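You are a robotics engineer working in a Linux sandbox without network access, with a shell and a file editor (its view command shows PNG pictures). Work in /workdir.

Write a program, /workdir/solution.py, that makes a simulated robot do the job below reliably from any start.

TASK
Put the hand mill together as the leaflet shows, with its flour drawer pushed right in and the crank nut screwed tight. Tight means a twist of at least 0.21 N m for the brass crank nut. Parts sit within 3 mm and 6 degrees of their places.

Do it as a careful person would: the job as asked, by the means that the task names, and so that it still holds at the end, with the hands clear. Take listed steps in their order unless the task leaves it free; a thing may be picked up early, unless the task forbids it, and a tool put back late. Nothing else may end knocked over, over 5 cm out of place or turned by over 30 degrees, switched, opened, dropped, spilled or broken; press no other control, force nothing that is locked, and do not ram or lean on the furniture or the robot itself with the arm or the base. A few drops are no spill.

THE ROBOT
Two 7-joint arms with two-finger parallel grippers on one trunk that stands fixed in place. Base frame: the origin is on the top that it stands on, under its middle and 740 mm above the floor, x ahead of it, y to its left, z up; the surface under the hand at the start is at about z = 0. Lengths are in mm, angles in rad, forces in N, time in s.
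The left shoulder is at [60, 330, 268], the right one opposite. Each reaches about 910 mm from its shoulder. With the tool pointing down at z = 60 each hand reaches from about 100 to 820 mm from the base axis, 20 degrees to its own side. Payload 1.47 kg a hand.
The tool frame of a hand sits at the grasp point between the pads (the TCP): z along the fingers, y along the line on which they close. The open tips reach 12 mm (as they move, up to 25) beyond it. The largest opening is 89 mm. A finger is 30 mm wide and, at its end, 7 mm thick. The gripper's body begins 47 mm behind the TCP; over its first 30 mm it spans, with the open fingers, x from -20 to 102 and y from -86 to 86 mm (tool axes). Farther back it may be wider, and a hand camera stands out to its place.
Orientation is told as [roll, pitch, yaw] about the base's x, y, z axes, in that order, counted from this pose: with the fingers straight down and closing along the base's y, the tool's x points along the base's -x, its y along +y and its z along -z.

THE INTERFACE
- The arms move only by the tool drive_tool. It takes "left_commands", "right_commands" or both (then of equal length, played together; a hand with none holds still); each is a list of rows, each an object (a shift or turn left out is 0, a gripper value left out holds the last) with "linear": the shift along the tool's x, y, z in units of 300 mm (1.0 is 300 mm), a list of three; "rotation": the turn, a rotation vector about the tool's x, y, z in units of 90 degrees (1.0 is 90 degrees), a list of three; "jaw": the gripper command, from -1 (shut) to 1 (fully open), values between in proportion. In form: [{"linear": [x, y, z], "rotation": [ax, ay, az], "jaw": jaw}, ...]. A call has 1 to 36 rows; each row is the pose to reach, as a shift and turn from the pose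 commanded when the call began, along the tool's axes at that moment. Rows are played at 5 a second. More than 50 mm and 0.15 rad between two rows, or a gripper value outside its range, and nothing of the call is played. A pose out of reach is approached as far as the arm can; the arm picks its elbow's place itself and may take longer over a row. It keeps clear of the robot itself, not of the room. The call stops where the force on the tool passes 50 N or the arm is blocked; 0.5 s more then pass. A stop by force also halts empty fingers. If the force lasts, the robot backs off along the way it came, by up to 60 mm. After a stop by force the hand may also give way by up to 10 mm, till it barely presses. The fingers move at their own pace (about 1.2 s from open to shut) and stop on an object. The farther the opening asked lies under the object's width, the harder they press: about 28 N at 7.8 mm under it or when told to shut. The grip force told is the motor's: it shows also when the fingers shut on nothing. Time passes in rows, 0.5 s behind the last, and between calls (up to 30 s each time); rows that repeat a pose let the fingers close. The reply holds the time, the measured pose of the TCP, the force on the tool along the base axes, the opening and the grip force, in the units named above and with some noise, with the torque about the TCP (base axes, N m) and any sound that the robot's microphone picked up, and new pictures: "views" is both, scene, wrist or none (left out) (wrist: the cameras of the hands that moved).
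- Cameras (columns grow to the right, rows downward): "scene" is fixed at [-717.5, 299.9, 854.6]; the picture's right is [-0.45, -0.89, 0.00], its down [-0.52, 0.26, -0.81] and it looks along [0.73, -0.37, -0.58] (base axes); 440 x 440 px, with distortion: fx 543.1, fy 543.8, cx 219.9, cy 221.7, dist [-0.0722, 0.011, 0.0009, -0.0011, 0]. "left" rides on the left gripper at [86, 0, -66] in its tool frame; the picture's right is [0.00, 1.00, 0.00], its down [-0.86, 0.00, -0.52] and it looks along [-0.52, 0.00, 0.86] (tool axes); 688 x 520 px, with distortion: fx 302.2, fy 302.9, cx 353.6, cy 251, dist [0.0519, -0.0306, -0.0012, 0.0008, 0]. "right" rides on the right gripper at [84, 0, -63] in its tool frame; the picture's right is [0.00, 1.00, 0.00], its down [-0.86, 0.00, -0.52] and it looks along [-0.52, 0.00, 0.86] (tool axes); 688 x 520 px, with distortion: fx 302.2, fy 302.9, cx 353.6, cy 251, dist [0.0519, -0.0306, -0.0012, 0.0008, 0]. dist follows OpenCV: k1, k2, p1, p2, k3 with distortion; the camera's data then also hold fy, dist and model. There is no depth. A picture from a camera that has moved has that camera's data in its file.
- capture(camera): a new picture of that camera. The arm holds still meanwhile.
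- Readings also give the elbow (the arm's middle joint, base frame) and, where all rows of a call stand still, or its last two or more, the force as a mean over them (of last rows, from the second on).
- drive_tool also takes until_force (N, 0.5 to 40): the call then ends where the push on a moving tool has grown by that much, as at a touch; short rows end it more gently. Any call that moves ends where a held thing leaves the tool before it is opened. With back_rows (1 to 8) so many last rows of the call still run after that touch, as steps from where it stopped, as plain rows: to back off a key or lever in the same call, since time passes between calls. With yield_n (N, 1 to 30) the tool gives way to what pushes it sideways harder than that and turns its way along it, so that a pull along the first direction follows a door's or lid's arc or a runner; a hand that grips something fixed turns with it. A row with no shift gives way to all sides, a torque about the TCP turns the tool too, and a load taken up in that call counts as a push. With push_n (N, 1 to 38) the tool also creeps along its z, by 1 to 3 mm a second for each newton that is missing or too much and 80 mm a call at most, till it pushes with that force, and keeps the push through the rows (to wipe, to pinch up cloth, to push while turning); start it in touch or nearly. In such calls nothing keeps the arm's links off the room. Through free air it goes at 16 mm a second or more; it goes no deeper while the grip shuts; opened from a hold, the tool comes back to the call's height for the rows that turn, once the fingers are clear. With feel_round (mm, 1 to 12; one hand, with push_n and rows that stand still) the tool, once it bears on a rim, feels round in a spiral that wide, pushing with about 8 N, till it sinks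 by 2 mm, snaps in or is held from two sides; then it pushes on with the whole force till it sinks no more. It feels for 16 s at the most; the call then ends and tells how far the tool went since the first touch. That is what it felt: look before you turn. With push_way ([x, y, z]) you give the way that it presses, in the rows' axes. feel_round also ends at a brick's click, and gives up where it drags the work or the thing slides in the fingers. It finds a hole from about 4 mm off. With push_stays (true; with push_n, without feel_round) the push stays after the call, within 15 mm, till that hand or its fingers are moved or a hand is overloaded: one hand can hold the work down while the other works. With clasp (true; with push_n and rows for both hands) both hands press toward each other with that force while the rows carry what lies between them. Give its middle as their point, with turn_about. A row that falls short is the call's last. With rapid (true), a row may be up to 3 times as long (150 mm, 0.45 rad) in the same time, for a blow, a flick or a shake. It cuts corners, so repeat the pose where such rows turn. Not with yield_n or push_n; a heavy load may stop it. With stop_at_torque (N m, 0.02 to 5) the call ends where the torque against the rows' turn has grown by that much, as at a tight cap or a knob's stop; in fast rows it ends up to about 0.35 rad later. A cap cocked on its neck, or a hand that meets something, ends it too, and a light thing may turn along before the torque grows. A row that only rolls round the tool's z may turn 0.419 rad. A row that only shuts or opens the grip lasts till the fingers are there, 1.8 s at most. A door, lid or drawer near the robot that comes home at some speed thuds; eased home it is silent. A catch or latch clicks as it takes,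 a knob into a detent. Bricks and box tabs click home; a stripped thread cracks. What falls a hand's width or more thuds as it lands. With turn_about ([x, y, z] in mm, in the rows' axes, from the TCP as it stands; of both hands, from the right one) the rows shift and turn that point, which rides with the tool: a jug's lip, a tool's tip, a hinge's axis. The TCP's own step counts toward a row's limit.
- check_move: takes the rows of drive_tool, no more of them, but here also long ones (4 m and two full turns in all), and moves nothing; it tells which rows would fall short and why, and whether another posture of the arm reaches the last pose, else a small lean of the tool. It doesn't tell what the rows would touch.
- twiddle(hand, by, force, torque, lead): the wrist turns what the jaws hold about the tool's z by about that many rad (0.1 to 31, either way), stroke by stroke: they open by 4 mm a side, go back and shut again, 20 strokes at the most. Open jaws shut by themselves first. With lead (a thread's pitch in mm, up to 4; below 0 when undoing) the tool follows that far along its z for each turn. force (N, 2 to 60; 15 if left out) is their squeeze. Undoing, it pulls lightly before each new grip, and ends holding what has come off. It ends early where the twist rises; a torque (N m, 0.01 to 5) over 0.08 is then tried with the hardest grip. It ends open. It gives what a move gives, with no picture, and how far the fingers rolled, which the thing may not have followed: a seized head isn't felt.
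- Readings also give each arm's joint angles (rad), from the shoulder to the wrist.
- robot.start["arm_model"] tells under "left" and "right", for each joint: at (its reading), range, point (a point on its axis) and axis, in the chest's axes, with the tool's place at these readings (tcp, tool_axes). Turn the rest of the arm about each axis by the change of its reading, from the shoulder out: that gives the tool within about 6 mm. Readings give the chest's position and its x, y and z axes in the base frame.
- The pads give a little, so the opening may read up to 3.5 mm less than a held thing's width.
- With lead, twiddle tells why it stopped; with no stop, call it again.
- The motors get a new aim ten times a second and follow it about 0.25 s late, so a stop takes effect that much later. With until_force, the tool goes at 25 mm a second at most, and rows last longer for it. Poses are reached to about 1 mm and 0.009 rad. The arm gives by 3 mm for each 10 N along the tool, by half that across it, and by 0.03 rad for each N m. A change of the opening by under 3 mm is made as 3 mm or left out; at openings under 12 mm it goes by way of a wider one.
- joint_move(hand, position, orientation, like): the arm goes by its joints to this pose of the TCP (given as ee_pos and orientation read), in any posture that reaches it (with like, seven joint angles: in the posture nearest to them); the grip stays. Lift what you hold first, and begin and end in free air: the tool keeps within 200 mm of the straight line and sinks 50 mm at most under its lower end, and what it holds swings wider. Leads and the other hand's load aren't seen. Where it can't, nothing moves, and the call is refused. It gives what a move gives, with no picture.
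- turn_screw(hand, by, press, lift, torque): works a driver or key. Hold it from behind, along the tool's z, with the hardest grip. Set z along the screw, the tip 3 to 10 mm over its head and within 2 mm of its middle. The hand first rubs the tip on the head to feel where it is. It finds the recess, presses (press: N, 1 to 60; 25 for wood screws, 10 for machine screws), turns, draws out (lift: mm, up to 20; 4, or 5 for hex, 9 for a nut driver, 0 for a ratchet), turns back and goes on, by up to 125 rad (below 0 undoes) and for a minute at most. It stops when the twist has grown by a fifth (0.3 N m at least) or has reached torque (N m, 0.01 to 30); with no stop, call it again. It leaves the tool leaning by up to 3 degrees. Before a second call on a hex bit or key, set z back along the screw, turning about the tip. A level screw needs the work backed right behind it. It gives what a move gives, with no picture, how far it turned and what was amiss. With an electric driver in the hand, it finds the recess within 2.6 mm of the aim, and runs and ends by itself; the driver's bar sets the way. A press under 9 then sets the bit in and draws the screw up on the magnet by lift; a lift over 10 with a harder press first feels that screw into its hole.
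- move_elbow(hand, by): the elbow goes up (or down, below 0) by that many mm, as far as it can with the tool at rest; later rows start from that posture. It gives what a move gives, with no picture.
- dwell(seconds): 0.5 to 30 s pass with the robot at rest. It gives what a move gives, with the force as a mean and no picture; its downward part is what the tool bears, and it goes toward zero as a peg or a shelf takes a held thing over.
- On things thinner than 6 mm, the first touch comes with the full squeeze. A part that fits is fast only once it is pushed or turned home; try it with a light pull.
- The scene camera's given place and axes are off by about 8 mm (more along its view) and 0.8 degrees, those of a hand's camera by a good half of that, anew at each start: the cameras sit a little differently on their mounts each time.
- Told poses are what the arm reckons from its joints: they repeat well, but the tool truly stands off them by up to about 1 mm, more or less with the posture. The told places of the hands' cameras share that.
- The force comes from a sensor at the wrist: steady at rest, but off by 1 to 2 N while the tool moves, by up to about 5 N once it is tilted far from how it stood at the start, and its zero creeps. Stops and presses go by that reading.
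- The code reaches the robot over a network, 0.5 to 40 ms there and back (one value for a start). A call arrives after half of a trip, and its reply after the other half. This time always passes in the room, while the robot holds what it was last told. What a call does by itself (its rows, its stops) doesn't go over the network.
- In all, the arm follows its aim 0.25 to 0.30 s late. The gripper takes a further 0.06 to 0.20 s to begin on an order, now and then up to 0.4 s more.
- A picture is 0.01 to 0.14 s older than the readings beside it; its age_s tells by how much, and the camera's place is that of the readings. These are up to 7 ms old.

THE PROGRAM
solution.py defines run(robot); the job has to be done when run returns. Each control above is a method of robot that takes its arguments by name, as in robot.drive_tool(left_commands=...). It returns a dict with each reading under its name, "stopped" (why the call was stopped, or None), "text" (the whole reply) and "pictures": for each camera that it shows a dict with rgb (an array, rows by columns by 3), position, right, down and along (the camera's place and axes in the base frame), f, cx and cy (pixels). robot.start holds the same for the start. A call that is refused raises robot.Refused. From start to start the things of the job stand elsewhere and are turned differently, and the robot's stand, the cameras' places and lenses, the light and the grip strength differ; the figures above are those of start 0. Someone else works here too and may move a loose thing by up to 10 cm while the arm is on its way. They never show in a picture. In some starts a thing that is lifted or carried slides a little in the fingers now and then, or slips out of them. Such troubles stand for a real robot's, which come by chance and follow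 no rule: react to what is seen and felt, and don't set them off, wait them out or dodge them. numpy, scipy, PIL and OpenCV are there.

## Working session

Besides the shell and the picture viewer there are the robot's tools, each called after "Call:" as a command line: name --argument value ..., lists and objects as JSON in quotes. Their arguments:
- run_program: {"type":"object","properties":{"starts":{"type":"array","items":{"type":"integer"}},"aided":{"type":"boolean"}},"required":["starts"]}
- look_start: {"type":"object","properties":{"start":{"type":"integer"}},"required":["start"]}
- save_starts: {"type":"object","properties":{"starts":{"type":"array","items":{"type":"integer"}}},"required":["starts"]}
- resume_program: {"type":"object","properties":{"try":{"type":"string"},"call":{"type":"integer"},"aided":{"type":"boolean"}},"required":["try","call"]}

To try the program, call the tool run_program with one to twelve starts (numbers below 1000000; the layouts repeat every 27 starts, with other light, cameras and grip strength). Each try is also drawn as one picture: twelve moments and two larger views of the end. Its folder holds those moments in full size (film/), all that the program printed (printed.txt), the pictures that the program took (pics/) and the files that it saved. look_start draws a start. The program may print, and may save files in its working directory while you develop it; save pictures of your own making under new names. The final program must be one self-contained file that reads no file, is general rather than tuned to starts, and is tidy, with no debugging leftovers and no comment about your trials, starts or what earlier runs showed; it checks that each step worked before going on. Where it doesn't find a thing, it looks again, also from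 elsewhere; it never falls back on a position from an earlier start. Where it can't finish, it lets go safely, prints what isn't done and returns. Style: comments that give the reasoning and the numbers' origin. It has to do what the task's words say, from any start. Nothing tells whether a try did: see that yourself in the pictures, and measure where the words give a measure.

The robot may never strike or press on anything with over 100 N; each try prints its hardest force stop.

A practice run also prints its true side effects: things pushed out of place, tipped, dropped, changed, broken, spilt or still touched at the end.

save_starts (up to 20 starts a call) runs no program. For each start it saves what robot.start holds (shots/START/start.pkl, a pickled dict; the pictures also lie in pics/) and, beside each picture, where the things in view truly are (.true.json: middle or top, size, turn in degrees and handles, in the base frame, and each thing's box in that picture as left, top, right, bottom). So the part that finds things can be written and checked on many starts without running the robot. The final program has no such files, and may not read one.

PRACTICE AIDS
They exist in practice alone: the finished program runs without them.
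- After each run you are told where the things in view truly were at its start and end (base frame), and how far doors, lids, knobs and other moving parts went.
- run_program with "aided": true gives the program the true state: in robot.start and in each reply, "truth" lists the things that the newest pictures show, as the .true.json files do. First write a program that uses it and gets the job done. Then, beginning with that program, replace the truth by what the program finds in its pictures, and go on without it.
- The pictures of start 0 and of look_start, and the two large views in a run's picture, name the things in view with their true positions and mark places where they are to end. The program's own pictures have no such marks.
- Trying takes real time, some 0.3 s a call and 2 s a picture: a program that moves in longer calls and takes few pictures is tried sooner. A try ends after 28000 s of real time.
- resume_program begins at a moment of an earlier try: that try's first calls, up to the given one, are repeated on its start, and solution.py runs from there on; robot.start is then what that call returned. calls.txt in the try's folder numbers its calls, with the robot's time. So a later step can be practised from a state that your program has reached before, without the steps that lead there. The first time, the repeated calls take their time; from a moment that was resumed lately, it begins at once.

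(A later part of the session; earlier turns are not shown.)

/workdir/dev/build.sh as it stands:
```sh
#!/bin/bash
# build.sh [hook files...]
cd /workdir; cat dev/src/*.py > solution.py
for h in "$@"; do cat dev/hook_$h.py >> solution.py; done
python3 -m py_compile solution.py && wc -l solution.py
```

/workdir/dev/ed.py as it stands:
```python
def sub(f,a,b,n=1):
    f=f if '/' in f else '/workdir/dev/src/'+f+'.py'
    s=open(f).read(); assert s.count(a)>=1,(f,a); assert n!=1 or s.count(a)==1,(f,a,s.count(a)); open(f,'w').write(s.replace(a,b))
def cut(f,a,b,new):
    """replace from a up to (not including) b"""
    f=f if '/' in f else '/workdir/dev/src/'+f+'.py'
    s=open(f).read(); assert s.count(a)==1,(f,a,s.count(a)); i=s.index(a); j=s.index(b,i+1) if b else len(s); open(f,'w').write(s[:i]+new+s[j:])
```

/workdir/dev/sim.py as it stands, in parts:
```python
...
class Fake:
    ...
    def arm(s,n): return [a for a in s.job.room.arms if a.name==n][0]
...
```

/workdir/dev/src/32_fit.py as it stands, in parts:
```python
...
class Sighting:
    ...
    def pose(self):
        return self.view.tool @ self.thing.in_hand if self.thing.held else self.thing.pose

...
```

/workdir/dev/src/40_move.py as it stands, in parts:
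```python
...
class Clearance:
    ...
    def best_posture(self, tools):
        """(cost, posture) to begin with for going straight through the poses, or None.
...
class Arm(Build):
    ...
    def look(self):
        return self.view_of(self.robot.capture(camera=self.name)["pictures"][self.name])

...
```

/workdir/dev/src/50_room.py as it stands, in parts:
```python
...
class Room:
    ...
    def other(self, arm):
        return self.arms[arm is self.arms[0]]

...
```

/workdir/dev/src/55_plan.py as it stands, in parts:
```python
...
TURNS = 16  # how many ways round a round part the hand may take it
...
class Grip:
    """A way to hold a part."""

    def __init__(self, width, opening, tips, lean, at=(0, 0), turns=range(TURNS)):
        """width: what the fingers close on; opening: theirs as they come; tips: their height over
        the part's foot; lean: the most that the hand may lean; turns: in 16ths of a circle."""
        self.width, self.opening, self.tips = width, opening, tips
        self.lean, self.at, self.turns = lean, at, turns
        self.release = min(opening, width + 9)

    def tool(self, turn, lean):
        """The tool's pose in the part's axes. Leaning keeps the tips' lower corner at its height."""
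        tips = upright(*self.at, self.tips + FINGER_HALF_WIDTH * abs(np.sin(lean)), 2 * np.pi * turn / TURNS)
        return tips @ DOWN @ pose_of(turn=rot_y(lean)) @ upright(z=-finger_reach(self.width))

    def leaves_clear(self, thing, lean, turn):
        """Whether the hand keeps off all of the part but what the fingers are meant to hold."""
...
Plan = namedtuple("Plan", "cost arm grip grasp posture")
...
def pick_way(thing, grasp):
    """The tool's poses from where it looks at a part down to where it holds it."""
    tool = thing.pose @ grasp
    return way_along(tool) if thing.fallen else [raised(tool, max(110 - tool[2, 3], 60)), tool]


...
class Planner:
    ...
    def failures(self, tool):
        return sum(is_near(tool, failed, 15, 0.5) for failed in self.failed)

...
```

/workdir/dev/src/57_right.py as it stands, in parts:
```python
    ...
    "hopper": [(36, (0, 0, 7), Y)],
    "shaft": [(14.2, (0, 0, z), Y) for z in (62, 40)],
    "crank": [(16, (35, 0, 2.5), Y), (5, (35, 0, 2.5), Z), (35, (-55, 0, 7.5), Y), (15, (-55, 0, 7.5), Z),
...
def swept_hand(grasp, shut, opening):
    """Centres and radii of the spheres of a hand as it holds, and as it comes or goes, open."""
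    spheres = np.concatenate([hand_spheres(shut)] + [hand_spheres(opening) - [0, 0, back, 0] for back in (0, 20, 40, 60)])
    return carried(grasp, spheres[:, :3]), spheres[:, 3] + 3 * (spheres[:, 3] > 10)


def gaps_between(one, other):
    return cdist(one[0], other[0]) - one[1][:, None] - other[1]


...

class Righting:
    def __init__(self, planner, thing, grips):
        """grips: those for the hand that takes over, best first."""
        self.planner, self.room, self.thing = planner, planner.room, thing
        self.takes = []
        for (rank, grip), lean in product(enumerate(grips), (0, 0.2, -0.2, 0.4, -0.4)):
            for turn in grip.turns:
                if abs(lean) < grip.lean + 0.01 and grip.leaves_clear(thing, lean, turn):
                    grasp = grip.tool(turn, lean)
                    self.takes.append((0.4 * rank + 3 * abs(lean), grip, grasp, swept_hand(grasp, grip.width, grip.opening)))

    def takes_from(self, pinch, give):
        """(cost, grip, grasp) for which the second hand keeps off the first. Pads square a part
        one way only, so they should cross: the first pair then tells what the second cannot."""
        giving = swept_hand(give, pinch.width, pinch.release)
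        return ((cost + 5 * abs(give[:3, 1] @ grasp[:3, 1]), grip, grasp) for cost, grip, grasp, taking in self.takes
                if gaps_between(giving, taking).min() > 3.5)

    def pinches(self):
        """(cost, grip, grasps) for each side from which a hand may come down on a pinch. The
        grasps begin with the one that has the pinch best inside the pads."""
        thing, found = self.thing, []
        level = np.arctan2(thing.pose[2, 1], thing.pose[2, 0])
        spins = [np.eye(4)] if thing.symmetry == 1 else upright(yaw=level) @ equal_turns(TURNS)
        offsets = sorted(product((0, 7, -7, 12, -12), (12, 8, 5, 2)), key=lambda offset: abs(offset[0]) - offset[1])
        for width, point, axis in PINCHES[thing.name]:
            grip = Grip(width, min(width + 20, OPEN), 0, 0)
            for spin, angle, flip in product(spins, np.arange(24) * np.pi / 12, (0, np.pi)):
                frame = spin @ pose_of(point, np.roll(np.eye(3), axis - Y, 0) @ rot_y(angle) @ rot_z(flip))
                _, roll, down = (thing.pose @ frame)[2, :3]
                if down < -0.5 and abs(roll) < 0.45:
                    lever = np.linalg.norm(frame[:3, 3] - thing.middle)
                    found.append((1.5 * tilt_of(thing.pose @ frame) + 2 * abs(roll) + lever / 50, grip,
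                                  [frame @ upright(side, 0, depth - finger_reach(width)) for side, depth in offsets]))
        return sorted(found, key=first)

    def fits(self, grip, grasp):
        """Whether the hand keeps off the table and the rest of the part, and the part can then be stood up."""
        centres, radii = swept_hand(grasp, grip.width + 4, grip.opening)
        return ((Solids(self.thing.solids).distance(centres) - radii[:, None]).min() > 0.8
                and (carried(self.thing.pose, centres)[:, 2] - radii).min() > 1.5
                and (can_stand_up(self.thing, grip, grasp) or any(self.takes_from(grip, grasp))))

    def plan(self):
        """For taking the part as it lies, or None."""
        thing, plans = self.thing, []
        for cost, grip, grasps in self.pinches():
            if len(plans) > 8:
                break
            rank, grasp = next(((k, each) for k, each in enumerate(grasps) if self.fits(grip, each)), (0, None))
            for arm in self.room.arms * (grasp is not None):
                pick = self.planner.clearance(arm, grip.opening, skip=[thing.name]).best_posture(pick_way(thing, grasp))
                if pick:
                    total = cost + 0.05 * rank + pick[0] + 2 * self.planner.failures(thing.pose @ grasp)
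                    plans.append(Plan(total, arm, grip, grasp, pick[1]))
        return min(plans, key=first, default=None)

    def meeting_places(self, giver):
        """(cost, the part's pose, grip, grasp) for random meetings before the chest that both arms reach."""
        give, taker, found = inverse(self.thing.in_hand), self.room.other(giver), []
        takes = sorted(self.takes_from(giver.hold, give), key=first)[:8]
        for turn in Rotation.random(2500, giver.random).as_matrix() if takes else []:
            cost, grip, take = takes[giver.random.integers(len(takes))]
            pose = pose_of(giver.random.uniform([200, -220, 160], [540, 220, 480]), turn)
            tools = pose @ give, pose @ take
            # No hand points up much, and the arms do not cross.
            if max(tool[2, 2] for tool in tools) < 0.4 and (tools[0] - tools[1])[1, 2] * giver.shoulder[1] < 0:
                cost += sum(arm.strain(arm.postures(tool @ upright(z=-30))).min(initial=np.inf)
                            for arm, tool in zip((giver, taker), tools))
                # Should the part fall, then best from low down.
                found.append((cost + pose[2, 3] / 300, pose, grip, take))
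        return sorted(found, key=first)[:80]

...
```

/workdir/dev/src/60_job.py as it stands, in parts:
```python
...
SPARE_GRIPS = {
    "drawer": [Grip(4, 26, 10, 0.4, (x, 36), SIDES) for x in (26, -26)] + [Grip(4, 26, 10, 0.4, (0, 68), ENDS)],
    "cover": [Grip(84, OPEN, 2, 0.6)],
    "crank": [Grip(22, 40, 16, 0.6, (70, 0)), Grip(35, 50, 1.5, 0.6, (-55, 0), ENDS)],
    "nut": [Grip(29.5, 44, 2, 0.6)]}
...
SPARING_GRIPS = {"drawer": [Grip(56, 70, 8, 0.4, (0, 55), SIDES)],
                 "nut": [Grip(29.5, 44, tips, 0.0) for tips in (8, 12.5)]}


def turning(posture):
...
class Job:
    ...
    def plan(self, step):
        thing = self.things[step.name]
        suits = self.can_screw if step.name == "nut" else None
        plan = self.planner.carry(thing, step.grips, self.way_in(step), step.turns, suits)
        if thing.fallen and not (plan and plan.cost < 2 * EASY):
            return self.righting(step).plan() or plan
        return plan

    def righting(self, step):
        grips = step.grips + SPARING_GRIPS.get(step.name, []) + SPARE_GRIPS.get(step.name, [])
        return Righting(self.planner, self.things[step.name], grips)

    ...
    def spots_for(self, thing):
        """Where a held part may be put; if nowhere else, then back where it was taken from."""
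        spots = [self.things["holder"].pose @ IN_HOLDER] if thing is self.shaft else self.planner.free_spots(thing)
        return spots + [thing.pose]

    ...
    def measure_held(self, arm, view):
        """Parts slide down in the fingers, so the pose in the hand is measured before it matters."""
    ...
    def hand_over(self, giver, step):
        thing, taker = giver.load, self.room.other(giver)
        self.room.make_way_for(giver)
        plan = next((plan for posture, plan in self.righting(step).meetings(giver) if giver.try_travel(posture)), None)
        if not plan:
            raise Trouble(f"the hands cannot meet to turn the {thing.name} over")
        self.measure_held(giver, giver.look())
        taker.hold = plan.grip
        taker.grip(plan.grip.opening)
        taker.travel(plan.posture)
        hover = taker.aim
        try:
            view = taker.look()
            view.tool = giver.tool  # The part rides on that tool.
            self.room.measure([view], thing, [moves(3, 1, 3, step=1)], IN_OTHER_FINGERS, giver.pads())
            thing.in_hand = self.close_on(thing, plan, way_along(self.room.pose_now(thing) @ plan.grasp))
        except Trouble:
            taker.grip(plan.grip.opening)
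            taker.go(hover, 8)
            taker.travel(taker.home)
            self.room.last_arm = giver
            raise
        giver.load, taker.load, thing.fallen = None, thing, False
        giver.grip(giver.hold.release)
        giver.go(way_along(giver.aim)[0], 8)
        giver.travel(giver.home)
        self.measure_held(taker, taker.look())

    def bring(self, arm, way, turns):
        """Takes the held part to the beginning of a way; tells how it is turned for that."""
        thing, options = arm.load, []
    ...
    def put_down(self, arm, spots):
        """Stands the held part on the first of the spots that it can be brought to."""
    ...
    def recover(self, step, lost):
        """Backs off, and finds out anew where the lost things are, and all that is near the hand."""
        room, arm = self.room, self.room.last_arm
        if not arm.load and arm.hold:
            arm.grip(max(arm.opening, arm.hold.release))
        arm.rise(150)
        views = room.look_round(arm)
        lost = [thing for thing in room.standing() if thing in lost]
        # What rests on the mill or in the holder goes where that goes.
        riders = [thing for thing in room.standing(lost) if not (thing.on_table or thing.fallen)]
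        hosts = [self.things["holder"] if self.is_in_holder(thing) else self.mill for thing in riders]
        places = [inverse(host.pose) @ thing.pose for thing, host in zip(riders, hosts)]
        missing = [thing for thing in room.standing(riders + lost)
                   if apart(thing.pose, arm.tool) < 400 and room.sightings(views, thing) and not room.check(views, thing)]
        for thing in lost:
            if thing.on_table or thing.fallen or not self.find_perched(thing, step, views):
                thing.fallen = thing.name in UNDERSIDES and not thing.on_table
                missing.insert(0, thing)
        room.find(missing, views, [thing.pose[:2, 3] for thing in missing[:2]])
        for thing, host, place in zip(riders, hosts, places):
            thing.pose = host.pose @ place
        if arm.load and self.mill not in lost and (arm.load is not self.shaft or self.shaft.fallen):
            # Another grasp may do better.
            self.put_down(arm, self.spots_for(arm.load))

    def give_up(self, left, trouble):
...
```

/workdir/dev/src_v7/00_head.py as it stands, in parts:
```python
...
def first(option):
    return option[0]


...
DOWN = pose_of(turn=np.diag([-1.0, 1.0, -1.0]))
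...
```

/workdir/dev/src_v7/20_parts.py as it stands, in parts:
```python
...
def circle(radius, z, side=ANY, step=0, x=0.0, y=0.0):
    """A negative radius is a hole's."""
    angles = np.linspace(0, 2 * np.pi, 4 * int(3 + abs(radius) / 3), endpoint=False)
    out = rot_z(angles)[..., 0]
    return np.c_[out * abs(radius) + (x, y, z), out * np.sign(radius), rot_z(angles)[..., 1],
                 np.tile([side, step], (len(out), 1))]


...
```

```bash
cd /workdir/dev; cat > /tmp/e.py <<'E'
from ed import *
sub('55_plan','at=(0, 0), turns=range(TURNS)):','at=(0, 0), turns=range(TURNS), frame=np.eye(4)):')
sub('55_plan','''turns: in 16ths of a circle."""''','''turns: in 16ths of a circle; frame:
        that in which all this counts, in the part's axes."""''')
sub('55_plan','self.lean, self.at, self.turns = lean, at, turns','self.lean, self.at, self.turns, self.frame = lean, at, turns, frame')
sub('55_plan','return tips @ DOWN @','return self.frame @ tips @ DOWN @')
sub('57_right','[(14.2, (0, 0, z), Y) for z in (62, 40)]','[(14.2, (0, 0, 70), Y)]')
cut('57_right','class Righting:','    def pinches(self):','''class Righting:
    def __init__(self, planner, thing, grips):
        """grips: for each arm, those with which it may take over, best first."""
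        self.planner, self.room, self.thing = planner, planner.room, thing
        self.takes = {arm: [(0.4 * rank + 3 * abs(lean), grip, grip.tool(turn, lean),
                             swept_hand(grip.tool(turn, lean), grip.width, grip.opening))
                            for rank, grip in enumerate(grips[arm]) for turn, lean in product(grip.turns, (0, 0.2, -0.2))
                            if abs(lean) <= grip.lean and grip.leaves_clear(thing, lean, turn)] for arm in grips}

    def takes_from(self, giver, pinch, give):
        """(cost, grip, grasp) for which the second hand keeps off the first. Pads square a part
        one way only, so they should cross: the first pair then tells what the second cannot."""
        giving = swept_hand(give, pinch.width, pinch.release)
        return ((cost + 5 * abs(give[:3, 1] @ grasp[:3, 1]), grip, grasp)
                for cost, grip, grasp, taking in self.takes[self.room.other(giver)] if gaps_between(giving, taking).min() > 3.5)

''')
sub('57_right','def fits(self, grip, grasp):','def fits(self, arm, grip, grasp):')
sub('57_right','any(self.takes_from(grip, grasp))','any(self.takes_from(arm, grip, grasp))')
cut('57_right','        for cost, grip, grasps in self.pinches():','        return min(plans','''        for (cost, grip, grasps), arm in product(self.pinches(), self.room.arms):
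            if len(plans) > 10:
                break
            rank, grasp = next(((k, each) for k, each in enumerate(grasps) if self.fits(arm, grip, each)), (0, None))
            clearance = self.planner.clearance(arm, grip.opening, skip=[thing.name])
            pick = grasp is not None and clearance.best_posture(pick_way(thing, grasp))
            if pick:
                total = cost + 0.05 * rank + pick[0] + 2 * self.planner.failures(thing.pose @ grasp)
                plans.append(Plan(total, arm, grip, grasp, pick[1]))
''')
sub('57_right','self.takes_from(giver.hold, give)','self.takes_from(giver, giver.hold, give)')
sub('60_job','''        grips = step.grips + SPARING_GRIPS.get(step.name, []) + SPARE_GRIPS.get(step.name, [])
        return Righting''','''        grips = dict.fromkeys(self.room.arms, step.grips + SPARING_GRIPS.get(step.name, []) + SPARE_GRIPS.get(step.name, []))
        if step.name == "shaft":
            # It goes straight on to the mill, so the arm that is farther off only holds it for the other.
            grips[max(grips, key=lambda arm: np.linalg.norm(arm.shoulder - self.mill.pose[:3, 3]))] = [SHAFT_BY_FOOT]
        return Righting''')
sub('60_job','''for tips in (8, 12.5)]}
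''','''for tips in (8, 12.5)]}
SHAFT_BY_FOOT = Grip(14.2, 34, -49, 0.2, frame=DOWN)
''')
sub('60_job','''        giver.load, taker.load, thing.fallen = None, thing, False
''','''        giver.load, taker.load, thing.fallen = None, thing, plan.grip is SHAFT_BY_FOOT
''')
sub('60_job','''        self.measure_held(taker, taker.look())
''','''        self.measure_held(taker, taker.look())
        if thing is not self.shaft:
            self.put_down(taker, self.spots_for(thing))
''')
sub('60_job','''        if arm.load and self.mill not in lost and (arm.load is not self.shaft or self.shaft.fallen):
            # Another grasp may do better.
            self.put_down(arm, self.spots_for(arm.load))
''','''        for arm in room.arms:
            if arm.load and arm.load is not self.shaft and self.mill not in lost:
                # Another grasp may do better.
                self.put_down(arm, self.spots_for(arm.load))
''')
E
PYTHONPATH=. python3 /tmp/e.py && ./build.sh log
export OMP_NUM_THREADS=1 OPENBLAS_NUM_THREADS=1; (timeout 570 python3 sim2.py $(seq 0 13) > /tmp/s1.txt 2>&1 & timeout 570 python3 sim2.py $(seq 14 26) > /tmp/s2.txt 2>&1; wait); cat /tmp/s1.txt /tmp/s2.txt | sed -E 's/ [a-z]+[0-9]+:(pi,ha,pu,pi|pi|pi,ha,ha|pi,ha)\([0-9]\)//g' | cut -c1-300
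```

```text
2849 solution.py
  FAIL 0 nut 90 [ 296. -105.] gap 67 the right arm found no free way 10
0 nut90:FAIL(54)
1 cra167:pi,ha,[the left arm found no free way],pu,pi(15) nut90:pi,ha,pu,pi(17)
2 nut180:pi,ha,pu,pi(14)
3
  FAIL 4 shaft 90 [ 765. -243.] gap 8 no hand can get at the shaft 5
4 sha90:FAIL(6) nut90:pi,ha,pu,pi(17)
5
6 nut90:pi,ha,pu,pi(21)
7 cas90:pi,ha,pu,pi(12) sha90:pi*,pu,pi,ha,ha(7)
8 nut90:pi,ha,pu,pi(27)
9
10 nut90:pi,ha,pu,pi(18)
14 nut90:pi,ha,pu,pi(14)
  FAIL 15 drawer 90 [ 420. -204.] gap 19 no hand can get at the drawer 8
Traceback (most recent call last):
  File "/workdir/dev/sim2.py", line 31, in <module>
    try: job.persist(step)
         ~~~~~~~~~~~^^^^^^
  File "<string>", line 2716, in persist
  File "<string>", line 2696, in advance
  File "<string>", line 2682, in fetch
common.Trouble: no hand can get at the drawer

During handling of the above exception, another exception occurred:

Traceback (most recent call last):
  File "/workdir/dev/sim2.py", line 36, in <module>
    th.pose=own; th.fallen=False; job.persist(step); note=['FAIL']
                                  ~~~~~~~~~~~^^^^^^
  File "<string>", line 2716, in persist
  File "<string>", line 2696, in advance
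  File "<string>", line 2682, in fetch
common.Trouble: no hand can get at the drawer
```

```bash
cd /workdir; ls; ls dev dev/src; wc -l dev/src/*.py; cat dev/build.sh
```

```text
__pycache__
dev
pics
runs
shots
solution.py
start0
dev:
build.sh
bundle.pkl
bundle.py
col.npy
common.py
data.py
ddata.py
e1.py
e2.py
e3.py
e4.py
ed.py
evid.py
hook_aid.py
hook_body.py
hook_drop.py
hook_log.py
hook_meet.py
hook_survey.py
k0.py
kin0.py
lay.py
lay.txt
lay0.png
lay1.png
lg.py
mont.py
p0.txt
p1.txt
plot.py
rect.py
scenes0.png
scenes1.png
scenes2.png
sim.py
sim2.py
sph.py
sph2.py
src
src_v1
src_v2
src_v3
src_v4
src_v5
src_v6
src_v7
t_24.py
t_8.py
t_a.py
t_aim.py
t_b.py
t_body.py
t_cal.py
t_cam.py
t_col.py
t_col2.py
t_d.py
t_d1.py
t_d2.py
t_d3.py
t_d4.py
t_dr.py
t_f.py
t_fing.py
t_h.py
t_hunt.py
t_hunt2.py
t_hunt3.py
t_meet.py
t_nut.py
t_on.py
t_p2.py
t_p3.py
t_p4.py
t_path.py
t_path2.py
t_plan.py
t_pr.py
t_prep.py
t_s1.py
t_sh.py
t_sh2.py
t_sh3.py
t_stud.py
t_top.py
t_und.py
t_wall.py
t_x.py
t_z.py
tr.sh
tri.py
truthmap.py
v.png
v2.png
xlib.py

dev/src:
00_head.py
10_kin.py
20_parts.py
22_mill.py
30_view.py
32_fit.py
34_find.py
36_hunt.py
40_move.py
50_room.py
55_plan.py
57_right.py
60_job.py
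   168 dev/src/00_head.py
   140 dev/src/10_kin.py
   132 dev/src/20_parts.py
    97 dev/src/22_mill.py
   127 dev/src/30_view.py
   135 dev/src/32_fit.py
    98 dev/src/34_find.py
   136 dev/src/36_hunt.py
   379 dev/src/40_move.py
   320 dev/src/50_room.py
   154 dev/src/55_plan.py
   121 dev/src/57_right.py
   733 dev/src/60_job.py
  2740 total
#!/bin/bash
# build.sh [hook files...]
cd /workdir; cat dev/src/*.py > solution.py
for h in "$@"; do cat dev/hook_$h.py >> solution.py; done
python3 -m py_compile solution.py && wc -l solution.py
```

```bash
cd /workdir/dev; cat src/00_head.py src/10_kin.py src/20_parts.py
```

```text
"""Puts the hand mill together as its leaflet shows.

Lengths are in mm, angles in rad, forces in N; a pose is a 4 x 4 matrix in the base frame.
"""
import copy
from collections import namedtuple
from itertools import islice, product

import cv2
import numpy as np
from scipy.linalg import block_diag
from scipy.sparse.csgraph import dijkstra
from scipy.spatial import ConvexHull
from scipy.spatial.distance import cdist
from scipy.spatial.transform import Rotation


class Trouble(Exception):
    """A step did not work out; the text says what was seen or felt."""

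    def __init__(self, text, lost=None):
        """lost: a thing that may not be where it was taken to be."""
        super().__init__(text)
        self.lost = lost


# ---------------------------------------------------------------------------------------------
# Poses and solids
# ---------------------------------------------------------------------------------------------

def axis_turn(angle, i, j):
    """Rotation matrices that turn axis i toward axis j."""
    angle = np.asarray(angle, float)
    turn = np.zeros(angle.shape + (3, 3))
    turn[..., 3 - i - j, 3 - i - j] = 1
    turn[..., i, i] = turn[..., j, j] = np.cos(angle)
    turn[..., j, i] = np.sin(angle)
    turn[..., i, j] = -np.sin(angle)
    return turn


def rot_z(angle):
    return axis_turn(angle, 0, 1)


def rot_y(angle):
    return axis_turn(angle, 2, 0)


def first(option):
    return option[0]


def wrap(angle, period=2 * np.pi):
    return (angle + period / 2) % period - period / 2


def pose_of(place=(0, 0, 0), turn=np.eye(3)):
    pose = np.eye(4)
    pose[:3, :3], pose[:3, 3] = turn, place
    return pose


def upright(x=0.0, y=0.0, z=0.0, yaw=0.0):
    return pose_of((x, y, z), rot_z(yaw))


def raised(pose, by):
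    return upright(z=by) @ pose


def inverse(pose):
    return pose_of(-pose[:3, :3].T @ pose[:3, 3], pose[:3, :3].T)


def carried(pose, points):
    """Points in a pose's axes, told in the axes outside; with many poses, once for each."""
    if pose.ndim > 2:
        return points @ pose[:, :3, :3].transpose(0, 2, 1) + pose[:, None, :3, 3]
    return points @ pose[:3, :3].T + pose[:3, 3]


def small_move(six):
    """The pose made of a shift and a rotation vector."""
    return pose_of(six[:3], Rotation.from_rotvec(six[3:]).as_matrix())


def six_of(pose):
    return np.r_[pose[:3, 3], Rotation.from_matrix(pose[:3, :3]).as_rotvec()]


def yaw_of(pose):
    return np.arctan2(pose[1, 0] - pose[0, 1], pose[0, 0] + pose[1, 1])


def tilt_of(pose):
    return np.arccos(min(1.0, abs(pose[2, 2])))


def apart(a, b):
    return np.linalg.norm(a[:3, 3] - b[:3, 3])


def is_near(a, b, distance, angle):
    return apart(a, b) < distance and np.linalg.norm(six_of(inverse(a) @ b)[3:]) < angle


# The tool's axes at orientation [0, 0, 0]: fingers down, closing along y.
DOWN = pose_of(turn=np.diag([-1.0, 1.0, -1.0]))


def block(x0, x1, y0, y1, z0, z1):
    """A solid is its pose and (half length, half width, half height, radius of its corners)."""
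    return (upright((x0 + x1) / 2, (y0 + y1) / 2, (z0 + z1) / 2),
            np.array([(x1 - x0) / 2, (y1 - y0) / 2, (z1 - z0) / 2, 0.0]))


def drum(radius, z0, z1, x=0.0, y=0.0):
    return upright(x, y, (z0 + z1) / 2), np.array([0.0, 0.0, (z1 - z0) / 2, radius])


def placed(pose, solids):
    return [(pose @ own, size) for own, size in solids]


class Solids:
    """Solids stacked in arrays, for testing many points or rays at once."""

    def __init__(self, solids):
        poses = np.array([pose for pose, _ in solids])
        self.size = np.array([size for _, size in solids], np.float32)
        self.axes = poses[:, :3, :3].transpose(1, 2, 0).reshape(3, -1).astype(np.float32)
        self.offset = np.einsum("mi,mij->jm", poses[:, :3, 3], poses[:, :3, :3]).astype(np.float32)

    def local(self, points):
        """x, y and z of each point in each solid's own axes."""
        flat = points.reshape(-1, 3).astype(np.float32) @ self.axes
        return np.moveaxis(flat.reshape(points.shape[:-1] + self.offset.shape) - self.offset, -2, 0)

    def outside_outline(self, x, y):
        u, v = np.abs(x) - self.size[:, 0], np.abs(y) - self.size[:, 1]
        return self.box_distance(u, v) - self.size[:, 3]

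    @staticmethod
    def box_distance(u, v):
        a, b = np.maximum(u, 0), np.maximum(v, 0)
        return np.sqrt(a * a + b * b) + np.minimum(np.maximum(u, v), 0)

    def distance(self, points):
        x, y, z = self.local(points)
        return self.box_distance(self.outside_outline(x, y), np.abs(z) - self.size[:, 2])

    def hide(self, points, eye):
        """Which points lie behind a solid. The first 3 mm of a ray are left out, so that a
        solid does not hide its own edges; the rest has to miss each outline by 0.3 mm."""
        way = eye - points
        way /= np.linalg.norm(way, axis=1, keepdims=True)
        start = self.local(points + 3 * way)
        step = self.local(eye)[:, None] - start
        with np.errstate(divide="ignore", invalid="ignore"):
            ends = (np.array([-1, 1])[:, None, None] * self.size[:, 2] - start[2]) / step[2]
            nearest = -(start[:2] * step[:2]).sum(0) / (step[:2] ** 2).sum(0)
        enter, leave = np.maximum(ends.min(0), 0), np.minimum(ends.max(0), 1)
        # Only the stretch of the ray near the solid needs testing.
        span = (self.size[:, :2].sum(1) + 1) / np.maximum(np.hypot(step[0], step[1]), 1)
        along = np.clip(nearest + np.linspace(-1, 1, 21)[:, None, None] * span, enter, leave)
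        gap = self.outside_outline(start[0] + along * step[0], start[1] + along * step[1]).min(0)
        return ((enter < leave) & (gap < 0.3)).any(1)


# ---------------------------------------------------------------------------------------------
# The arms' build
# ---------------------------------------------------------------------------------------------
# From robot.start["arm_model"] with all joints turned to zero: the arm then points straight up,
# its joints turn about z, y, z, y, z, y, z, and the left arm is the right one's mirror image.
# Joint angles in this file count the right arm's way for both.
UPPER_ARM = np.array([52.5, 0.0, 293.0])
FOREARM = np.array([-77.5, 0.0, 342.5])
WRIST_TO_TCP = np.array([-76.0, 0.0, 246.8])
FLANGE_TO_TOOL = np.diag([-1.0, -1.0, 1.0])
STRETCHED = np.arctan2(52.5, 293.0) + np.arctan2(77.5, 342.5)  # the elbow's angle at full reach


def beads(link, start, end, radius, count):
    """A row of spheres (link, x, y, z, radius) in a link's axes."""
    return [(link, *centre, radius) for centre in np.linspace(start, end, count)]


# The links as spheres, fitted to their outlines in pictures. The housings of elbow and wrist
# are covered on both sides.
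LINKS = np.array(
    beads(0, (0, 0, -235), (0, 0, -85), 52, 5) + beads(0, (0, -10, -45), (0, -15, 0), 53, 2)
    + beads(1, (0, 72, 0), (0, 72, 135), 52, 4) + beads(1, (0, 10, 140), (0, 0, 190), 50, 2)
    + beads(2, (-52, 0, -60), (-45, -55, -45), 50, 2) + beads(2, (0, -60, 0), (0, 0, 0), 50, 2)
    + beads(3, (0, 60, 0), (-77, 60, 100), 48, 3) + beads(3, (-77, 10, 120), (-77, 0, 175), 46, 2)
    + beads(4, (0, 0, -125), (0, 0, -70), 43, 2) + beads(4, (0, -35, -10), (0, 35, -10), 45, 2)
    + beads(5, (-35, 0, 0), (-76, 0, -5), 47, 2) + beads(5, (-76, 0, 40), (-76, 0, 80), 43, 2))

# The mast between the arms, triangulated from pictures: foot, bracket, leaning pole and head.
MAST = [drum(52, 0, 60), block(-105, 68, -32, 32, 60, 122), block(-200, -80, -65, 65, 770, 890),
        (pose_of((-88, 0, 430), rot_y(-0.253)), drum(26, -345, 345)[1])]


def finger_reach(opening):
    """How far the tips stand beyond the TCP: they swing on 55 mm links, 12 when open, 25 at most."""
    return np.sqrt(55.0 ** 2 - (opening / 2 - 8.9) ** 2) - 30.0


def hand_spheres(opening):
    """Fingers, knuckles, body, plug, cable box and camera as (x, y, z, radius) in tool axes."""
    tip, pad = finger_reach(opening), opening / 2
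    half = [(x, pad + 3.5, tip - 4, 4) for x in (-11, -4, 4, 11)]
    half += [(x, pad + 6.5, tip - back, 7) for x in (-9, 0, 9) for back in (14, 27, 40)]
    half += [(0, pad + 14, tip - 58, 15), (0, pad + 30, tip - 77, 15), (0, pad / 2 + 40, -80, 14)]
    half += [(0, 12, -70, 23), (0, 34, -70, 23), (0, 24, -100, 30), (0, 18, -135, 35),
             (0, 42, -165, 14)]
    middle = [(87, 0, -71, 21), (92, 0, -88, 21), (68, 0, -103, 11), (48, 0, -119, 11),
              (-38, 0, -98, 22), (-38, 0, -114, 22)]
    return np.array(half + [(x, -y, z, r) for x, y, z, r in half] + middle, float)


class Build:
    """One arm's kinematics."""

    def __init__(self, name, start):
        model = start["arm_model"][name]
        self.name = name
        self.shoulder = np.add(start["chest position"], model["point"][0])
        self.mirror = np.sign(model["axis"][0][2])
        self.signs = np.array([self.mirror, 1] * 3 + [self.mirror])
        self.low, self.high = np.sort(np.array(model["range"]) * self.signs[:, None], axis=1).T

    def frames(self, q):
        """Origins and axes of the seven links, the last one being the tool's."""
        axes, turn = [], np.eye(3)
        for joint in range(7):
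            turn = turn @ (rot_y if joint % 2 else rot_z)(q[..., joint])
            axes.append(turn)
        axes[6] = axes[6] @ FLANGE_TO_TOOL
        shoulder = self.shoulder + 0 * q[..., :3]
        elbow = shoulder + axes[2] @ UPPER_ARM
        wrist = elbow + axes[3] @ FOREARM
        tcp = wrist + axes[5] @ WRIST_TO_TCP
        return (np.stack([shoulder, shoulder, elbow, elbow, wrist, wrist, tcp], -2),
                np.stack(axes, -3))

    def tool_at(self, q):
        origins, axes = self.frames(q)
        return pose_of(origins[6], axes[6])

    def spheres(self, q, hand):
        """Centres and radii of the links' spheres, followed by those of the hand."""
        origins, axes = self.frames(q)
        link = np.r_[LINKS[:, 0].astype(int), np.full(len(hand), 6)]
        own = np.r_[LINKS[:, 1:4] * [1, self.mirror, 1], hand[:, :3]]
        centres = origins[..., link, :] + np.einsum("...nij,nj->...ni", axes[..., link, :, :], own)
        return centres, np.r_[LINKS[:, 4], hand[:, 3]]

    def postures(self, tool):
        """All postures that reach a pose, for a fine row of angles of the last joint.

        That angle fixes the wrist; its distance from the shoulder fixes the elbow's angle; the
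        forearm has to stand square to the sixth axis (two ways); the shoulder follows (two ways).
        """
        q7 = np.linspace(self.low[6], self.high[6], 161)
        link6 = tool[:3, :3] @ FLANGE_TO_TOOL @ rot_z(-q7)
        x6, z6 = link6[..., 0], link6[..., 2]
        span = tool[:3, 3] - link6 @ WRIST_TO_TCP - self.shoulder
        upper, fore = np.linalg.norm(UPPER_ARM), np.linalg.norm(FOREARM)
        bend = ((span ** 2).sum(1) - upper ** 2 - fore ** 2) / (2 * upper * fore)
        q4 = STRETCHED + np.arccos(np.clip(bend, -1, 1))
        span4 = rot_y(-q4) @ UPPER_ARM + FOREARM
        a, b = (span * z6).sum(1), -(span * x6).sum(1)
        lean = span4[:, 2] / np.hypot(a, b)
        found = []
        for side in (1, -1):
            q6 = wrap(np.arctan2(b, a) + side * np.arccos(np.clip(lean, -1, 1)))
            cos6, sin6 = np.cos(q6)[:, None], np.sin(q6)[:, None]
            z4, x5 = z6 * cos6 - x6 * sin6, z6 * sin6 + x6 * cos6
            x4 = (span - span4[:, 2:] * z4) / span4[:, :1]
            y4 = np.cross(z4, x4)
            q5 = np.arctan2((x5 * y4).sum(1), (x5 * x4).sum(1))
            link3 = np.stack([x4, y4, z4], -1) @ rot_y(-q4)
            for flip in (1, -1):
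                q = np.stack([np.arctan2(flip * link3[:, 1, 2], flip * link3[:, 0, 2]),
                              flip * np.arccos(np.clip(link3[:, 2, 2], -1, 1)),
                              np.arctan2(flip * link3[:, 2, 1], -flip * link3[:, 2, 0]),
                              q4, q5, q6, q7], -1)
                found.append(q[(np.abs(bend) < 1) & (np.abs(lean) < 1)])
        q = np.concatenate(found)
        return q[(self.room_to_limits(q).min(1) > 0.08) & (q[:, 3] > STRETCHED + 0.12)]

    def posture_near(self, q, tool):
        """The posture in which a short straight move from q reaches a pose; q if none does."""
        options = self.postures(tool)
        return options[cdist([q], options).argmin()] if len(options) else q

    def room_to_limits(self, q):
        return np.minimum(q - self.low, self.high - q)

    def strain(self, q):
        """How awkward postures are: joints near their ends, the elbow swung out of the upright
        plane, the wrist bent backward, or the arm near a posture where it loses a direction."""
        ends = (np.maximum(0.45 - self.room_to_limits(q), 0) ** 2).sum(-1)
        swung = 0.25 * q[..., 2] ** 2 + 0.15 * np.minimum(np.abs(q[..., 4]), 2) ** 2
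        singular = (np.maximum(0.4 - np.abs(q[..., 5]), 0) ** 2
                    + np.maximum(STRETCHED + 0.5 - q[..., 3], 0) ** 2)
        return 20 * ends + swung + 15 * singular + 2.0 * (q[..., 5] < 0) + 0.02 * q[..., 6] ** 2


# ---------------------------------------------------------------------------------------------
# Describing things
# ---------------------------------------------------------------------------------------------
# An edge is a row of marks: place (3), the way out of the material (3), the way along (3),
# side and step. side: some edges show well only where the wall at them faces away from the camera
# (FAR) or toward it (NEAR). step: 1 where the picture gets brighter going out, -1 darker, 0 either.
ANY, FAR, NEAR = 0, -1, 1
TABLE, OAK, SAND, WALNUT, STONE, IRON, BRASS, BLUE, PAPER, STEEL, HOLE = range(11)


def circle(radius, z, side=ANY, step=0, x=0.0, y=0.0):
    """A negative radius is a hole's."""
    angles = np.linspace(0, 2 * np.pi, 4 * int(3 + abs(radius) / 3), endpoint=False)
    out = rot_z(angles)[..., 0]
    return np.c_[out * abs(radius) + (x, y, z), out * np.sign(radius), rot_z(angles)[..., 1],
                 np.tile([side, step], (len(out), 1))]


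def line(start, end, out, side=ANY, step=0):
    length = np.linalg.norm(np.subtract(end, start))
    count = 4 + int(length / 6)
    # The ends are left out: corners are rounded.
    places = np.linspace(start, end, 2 * count + 3)[2:-2:2]
    return np.c_[places, np.tile([*out, *np.subtract(end, start) / length, side, step], (count, 1))]


def rectangle(x0, x1, y0, y1, z, side=ANY, step=0, hole=False, sides=range(4)):
    """sides: 0 lies at y0, 1 at x1, 2 at y1, 3 at x0."""
    corners = np.array([(x0, y0, z), (x1, y0, z), (x1, y1, z), (x0, y1, z), (x0, y0, z)], float)
    outs = np.array([(0, -1, 0), (1, 0, 0), (0, 1, 0), (-1, 0, 0)]) * (-1 if hole else 1)
    return np.concatenate([line(corners[k], corners[k + 1], outs[k], side, step) for k in sides])


def square(width, z, side=ANY, step=0):
    """A negative width is a hole's."""
    half = abs(width) / 2
    return rectangle(-half, half, -half, half, z, side, step, hole=width < 0)


def outline_of_wall(eye, r0, z0, r1, z1, x=0.0):
    """The two lines at which a cylinder's or cone's wall turns away from an eye."""
    grazing = (r0 + (r1 - r0) * (eye[2] - z0) / (z1 - z0)) / np.hypot(eye[0] - x, eye[1])
    if abs(grazing) > 0.7:
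        return []
    outs = rot_z(np.arctan2(eye[1], eye[0] - x) + np.arccos(grazing) * np.array([1, -1]))[..., 0]
    return [line(r0 * out + (x, 0, z0), r1 * out + (x, 0, z1), out) for out in outs]


class Thing:
    """Something on the table: its shape, and where it is known to be."""

    def __init__(self, name, pieces, edges, symmetry=1, margin=2.0):
        """pieces: (material, solid); a HOLE is cut out of the pieces before it. edges: those that
        show from above. symmetry: how many turns about z look alike; 0 for a round thing."""
        self.name, self.pieces = name, pieces
        self.edges = np.concatenate(edges)
        self.symmetry, self.margin = symmetry, margin
        self.height = max(pose[2, 3] + size[2] for pose, size in self.solids)
        self.middle = np.mean([bound(outline_points(self.solids), axis=0) for bound in (np.min, np.max)], axis=0)
        self.radius = np.linalg.norm(outline_points(self.solids) - self.middle, axis=1).max()
        self.pose = None  # in the base frame, while it stands
        self.in_hand = None  # in the tool's axes, while it is held
        self.fallen = False  # it may then lie any way up

    @property
    def solids(self):
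        return [solid for material, solid in self.pieces if material != HOLE]

    @property
    def held(self):
        return self.in_hand is not None

    @property
    def on_table(self):
        """Whether it stands there upright."""
        return self.pose[2, 3] < 4 and self.pose[2, 2] > np.cos(0.08)

    def settle(self):
        """On the table, its height and tilt are known better than pictures tell them."""
        self.pose, self.fallen = upright(*self.pose[:2, 3], 0, yaw_of(self.pose)), False

    def edges_from(self, eye):
        """The marks to look for from a place, which is given in the thing's axes."""
        if not self.fallen:
            return self.edges
        under, walls, *sides = UNDERSIDES[self.name]
        under = np.concatenate(under)
        return np.concatenate([self.edges[self.edges[:, 2] < eye[2]], under[under[:, 2] > eye[2]], *sides]
                              + [edge for wall in walls for edge in outline_of_wall(eye, *wall)])

    def move(self, by):
        """by: a pose in the thing's own axes."""
        if self.held:
            self.in_hand = self.in_hand @ by
        else:
            self.pose = self.pose @ by

    def take_in(self, part):
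        """Makes a part, where it stands, a piece of this thing."""
        own = inverse(self.pose) @ part.pose
        edges = part.edges.copy()
        edges[:, :9] = (edges[:, :9].reshape(-1, 3) @ own[:3, :3].T).reshape(-1, 9)
        edges[:, :3] += own[:3, 3]
        self.edges = np.r_[self.edges, edges]
        self.pieces = self.pieces + [(material, *placed(own, [solid])) for material, solid in part.pieces]

    def grains(self, spacing):
        """Points that fill the thing, and the material at each."""
        corners = outline_points(self.solids)
        axes = [np.linspace(low + 0.6, high - 0.6, 2 + int((high - low - 1.2) / spacing))
                for low, high in zip(corners.min(0), corners.max(0))]
        points = np.stack(np.meshgrid(*axes), -1).reshape(-1, 3)
        materials = np.full(len(points), HOLE)
        for material, solid in self.pieces:
            materials[Solids([solid]).distance(points)[:, 0] <= 0] = material
        return points[materials != HOLE], materials[materials != HOLE]


def open_fingers():
    """The outline that the open fingers show to their hand's camera, in tool axes."""
    edges = []
    for side in (1, -1):
        pad, back = 44.75 * side, 51.6 * side
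        edges += [line((-13, pad, 11.65), (13, pad, 11.65), (0, -side, 0), step=1),
                  line((-15.2, pad, 10), (-15.2, pad, -26), (0, -side, 0), step=1),
                  line((14.5, 47 * side, 11.5), (14.5, back, 11.5), (0, 0, 1), step=1),
                  line((15.35, back, 10), (15.35, back, -3), (0, side, 0), step=1)]
    fingers = Thing("fingers", [(IRON, drum(1, 0, 1))], edges)
    fingers.in_hand = np.eye(4)
    return fingers
```

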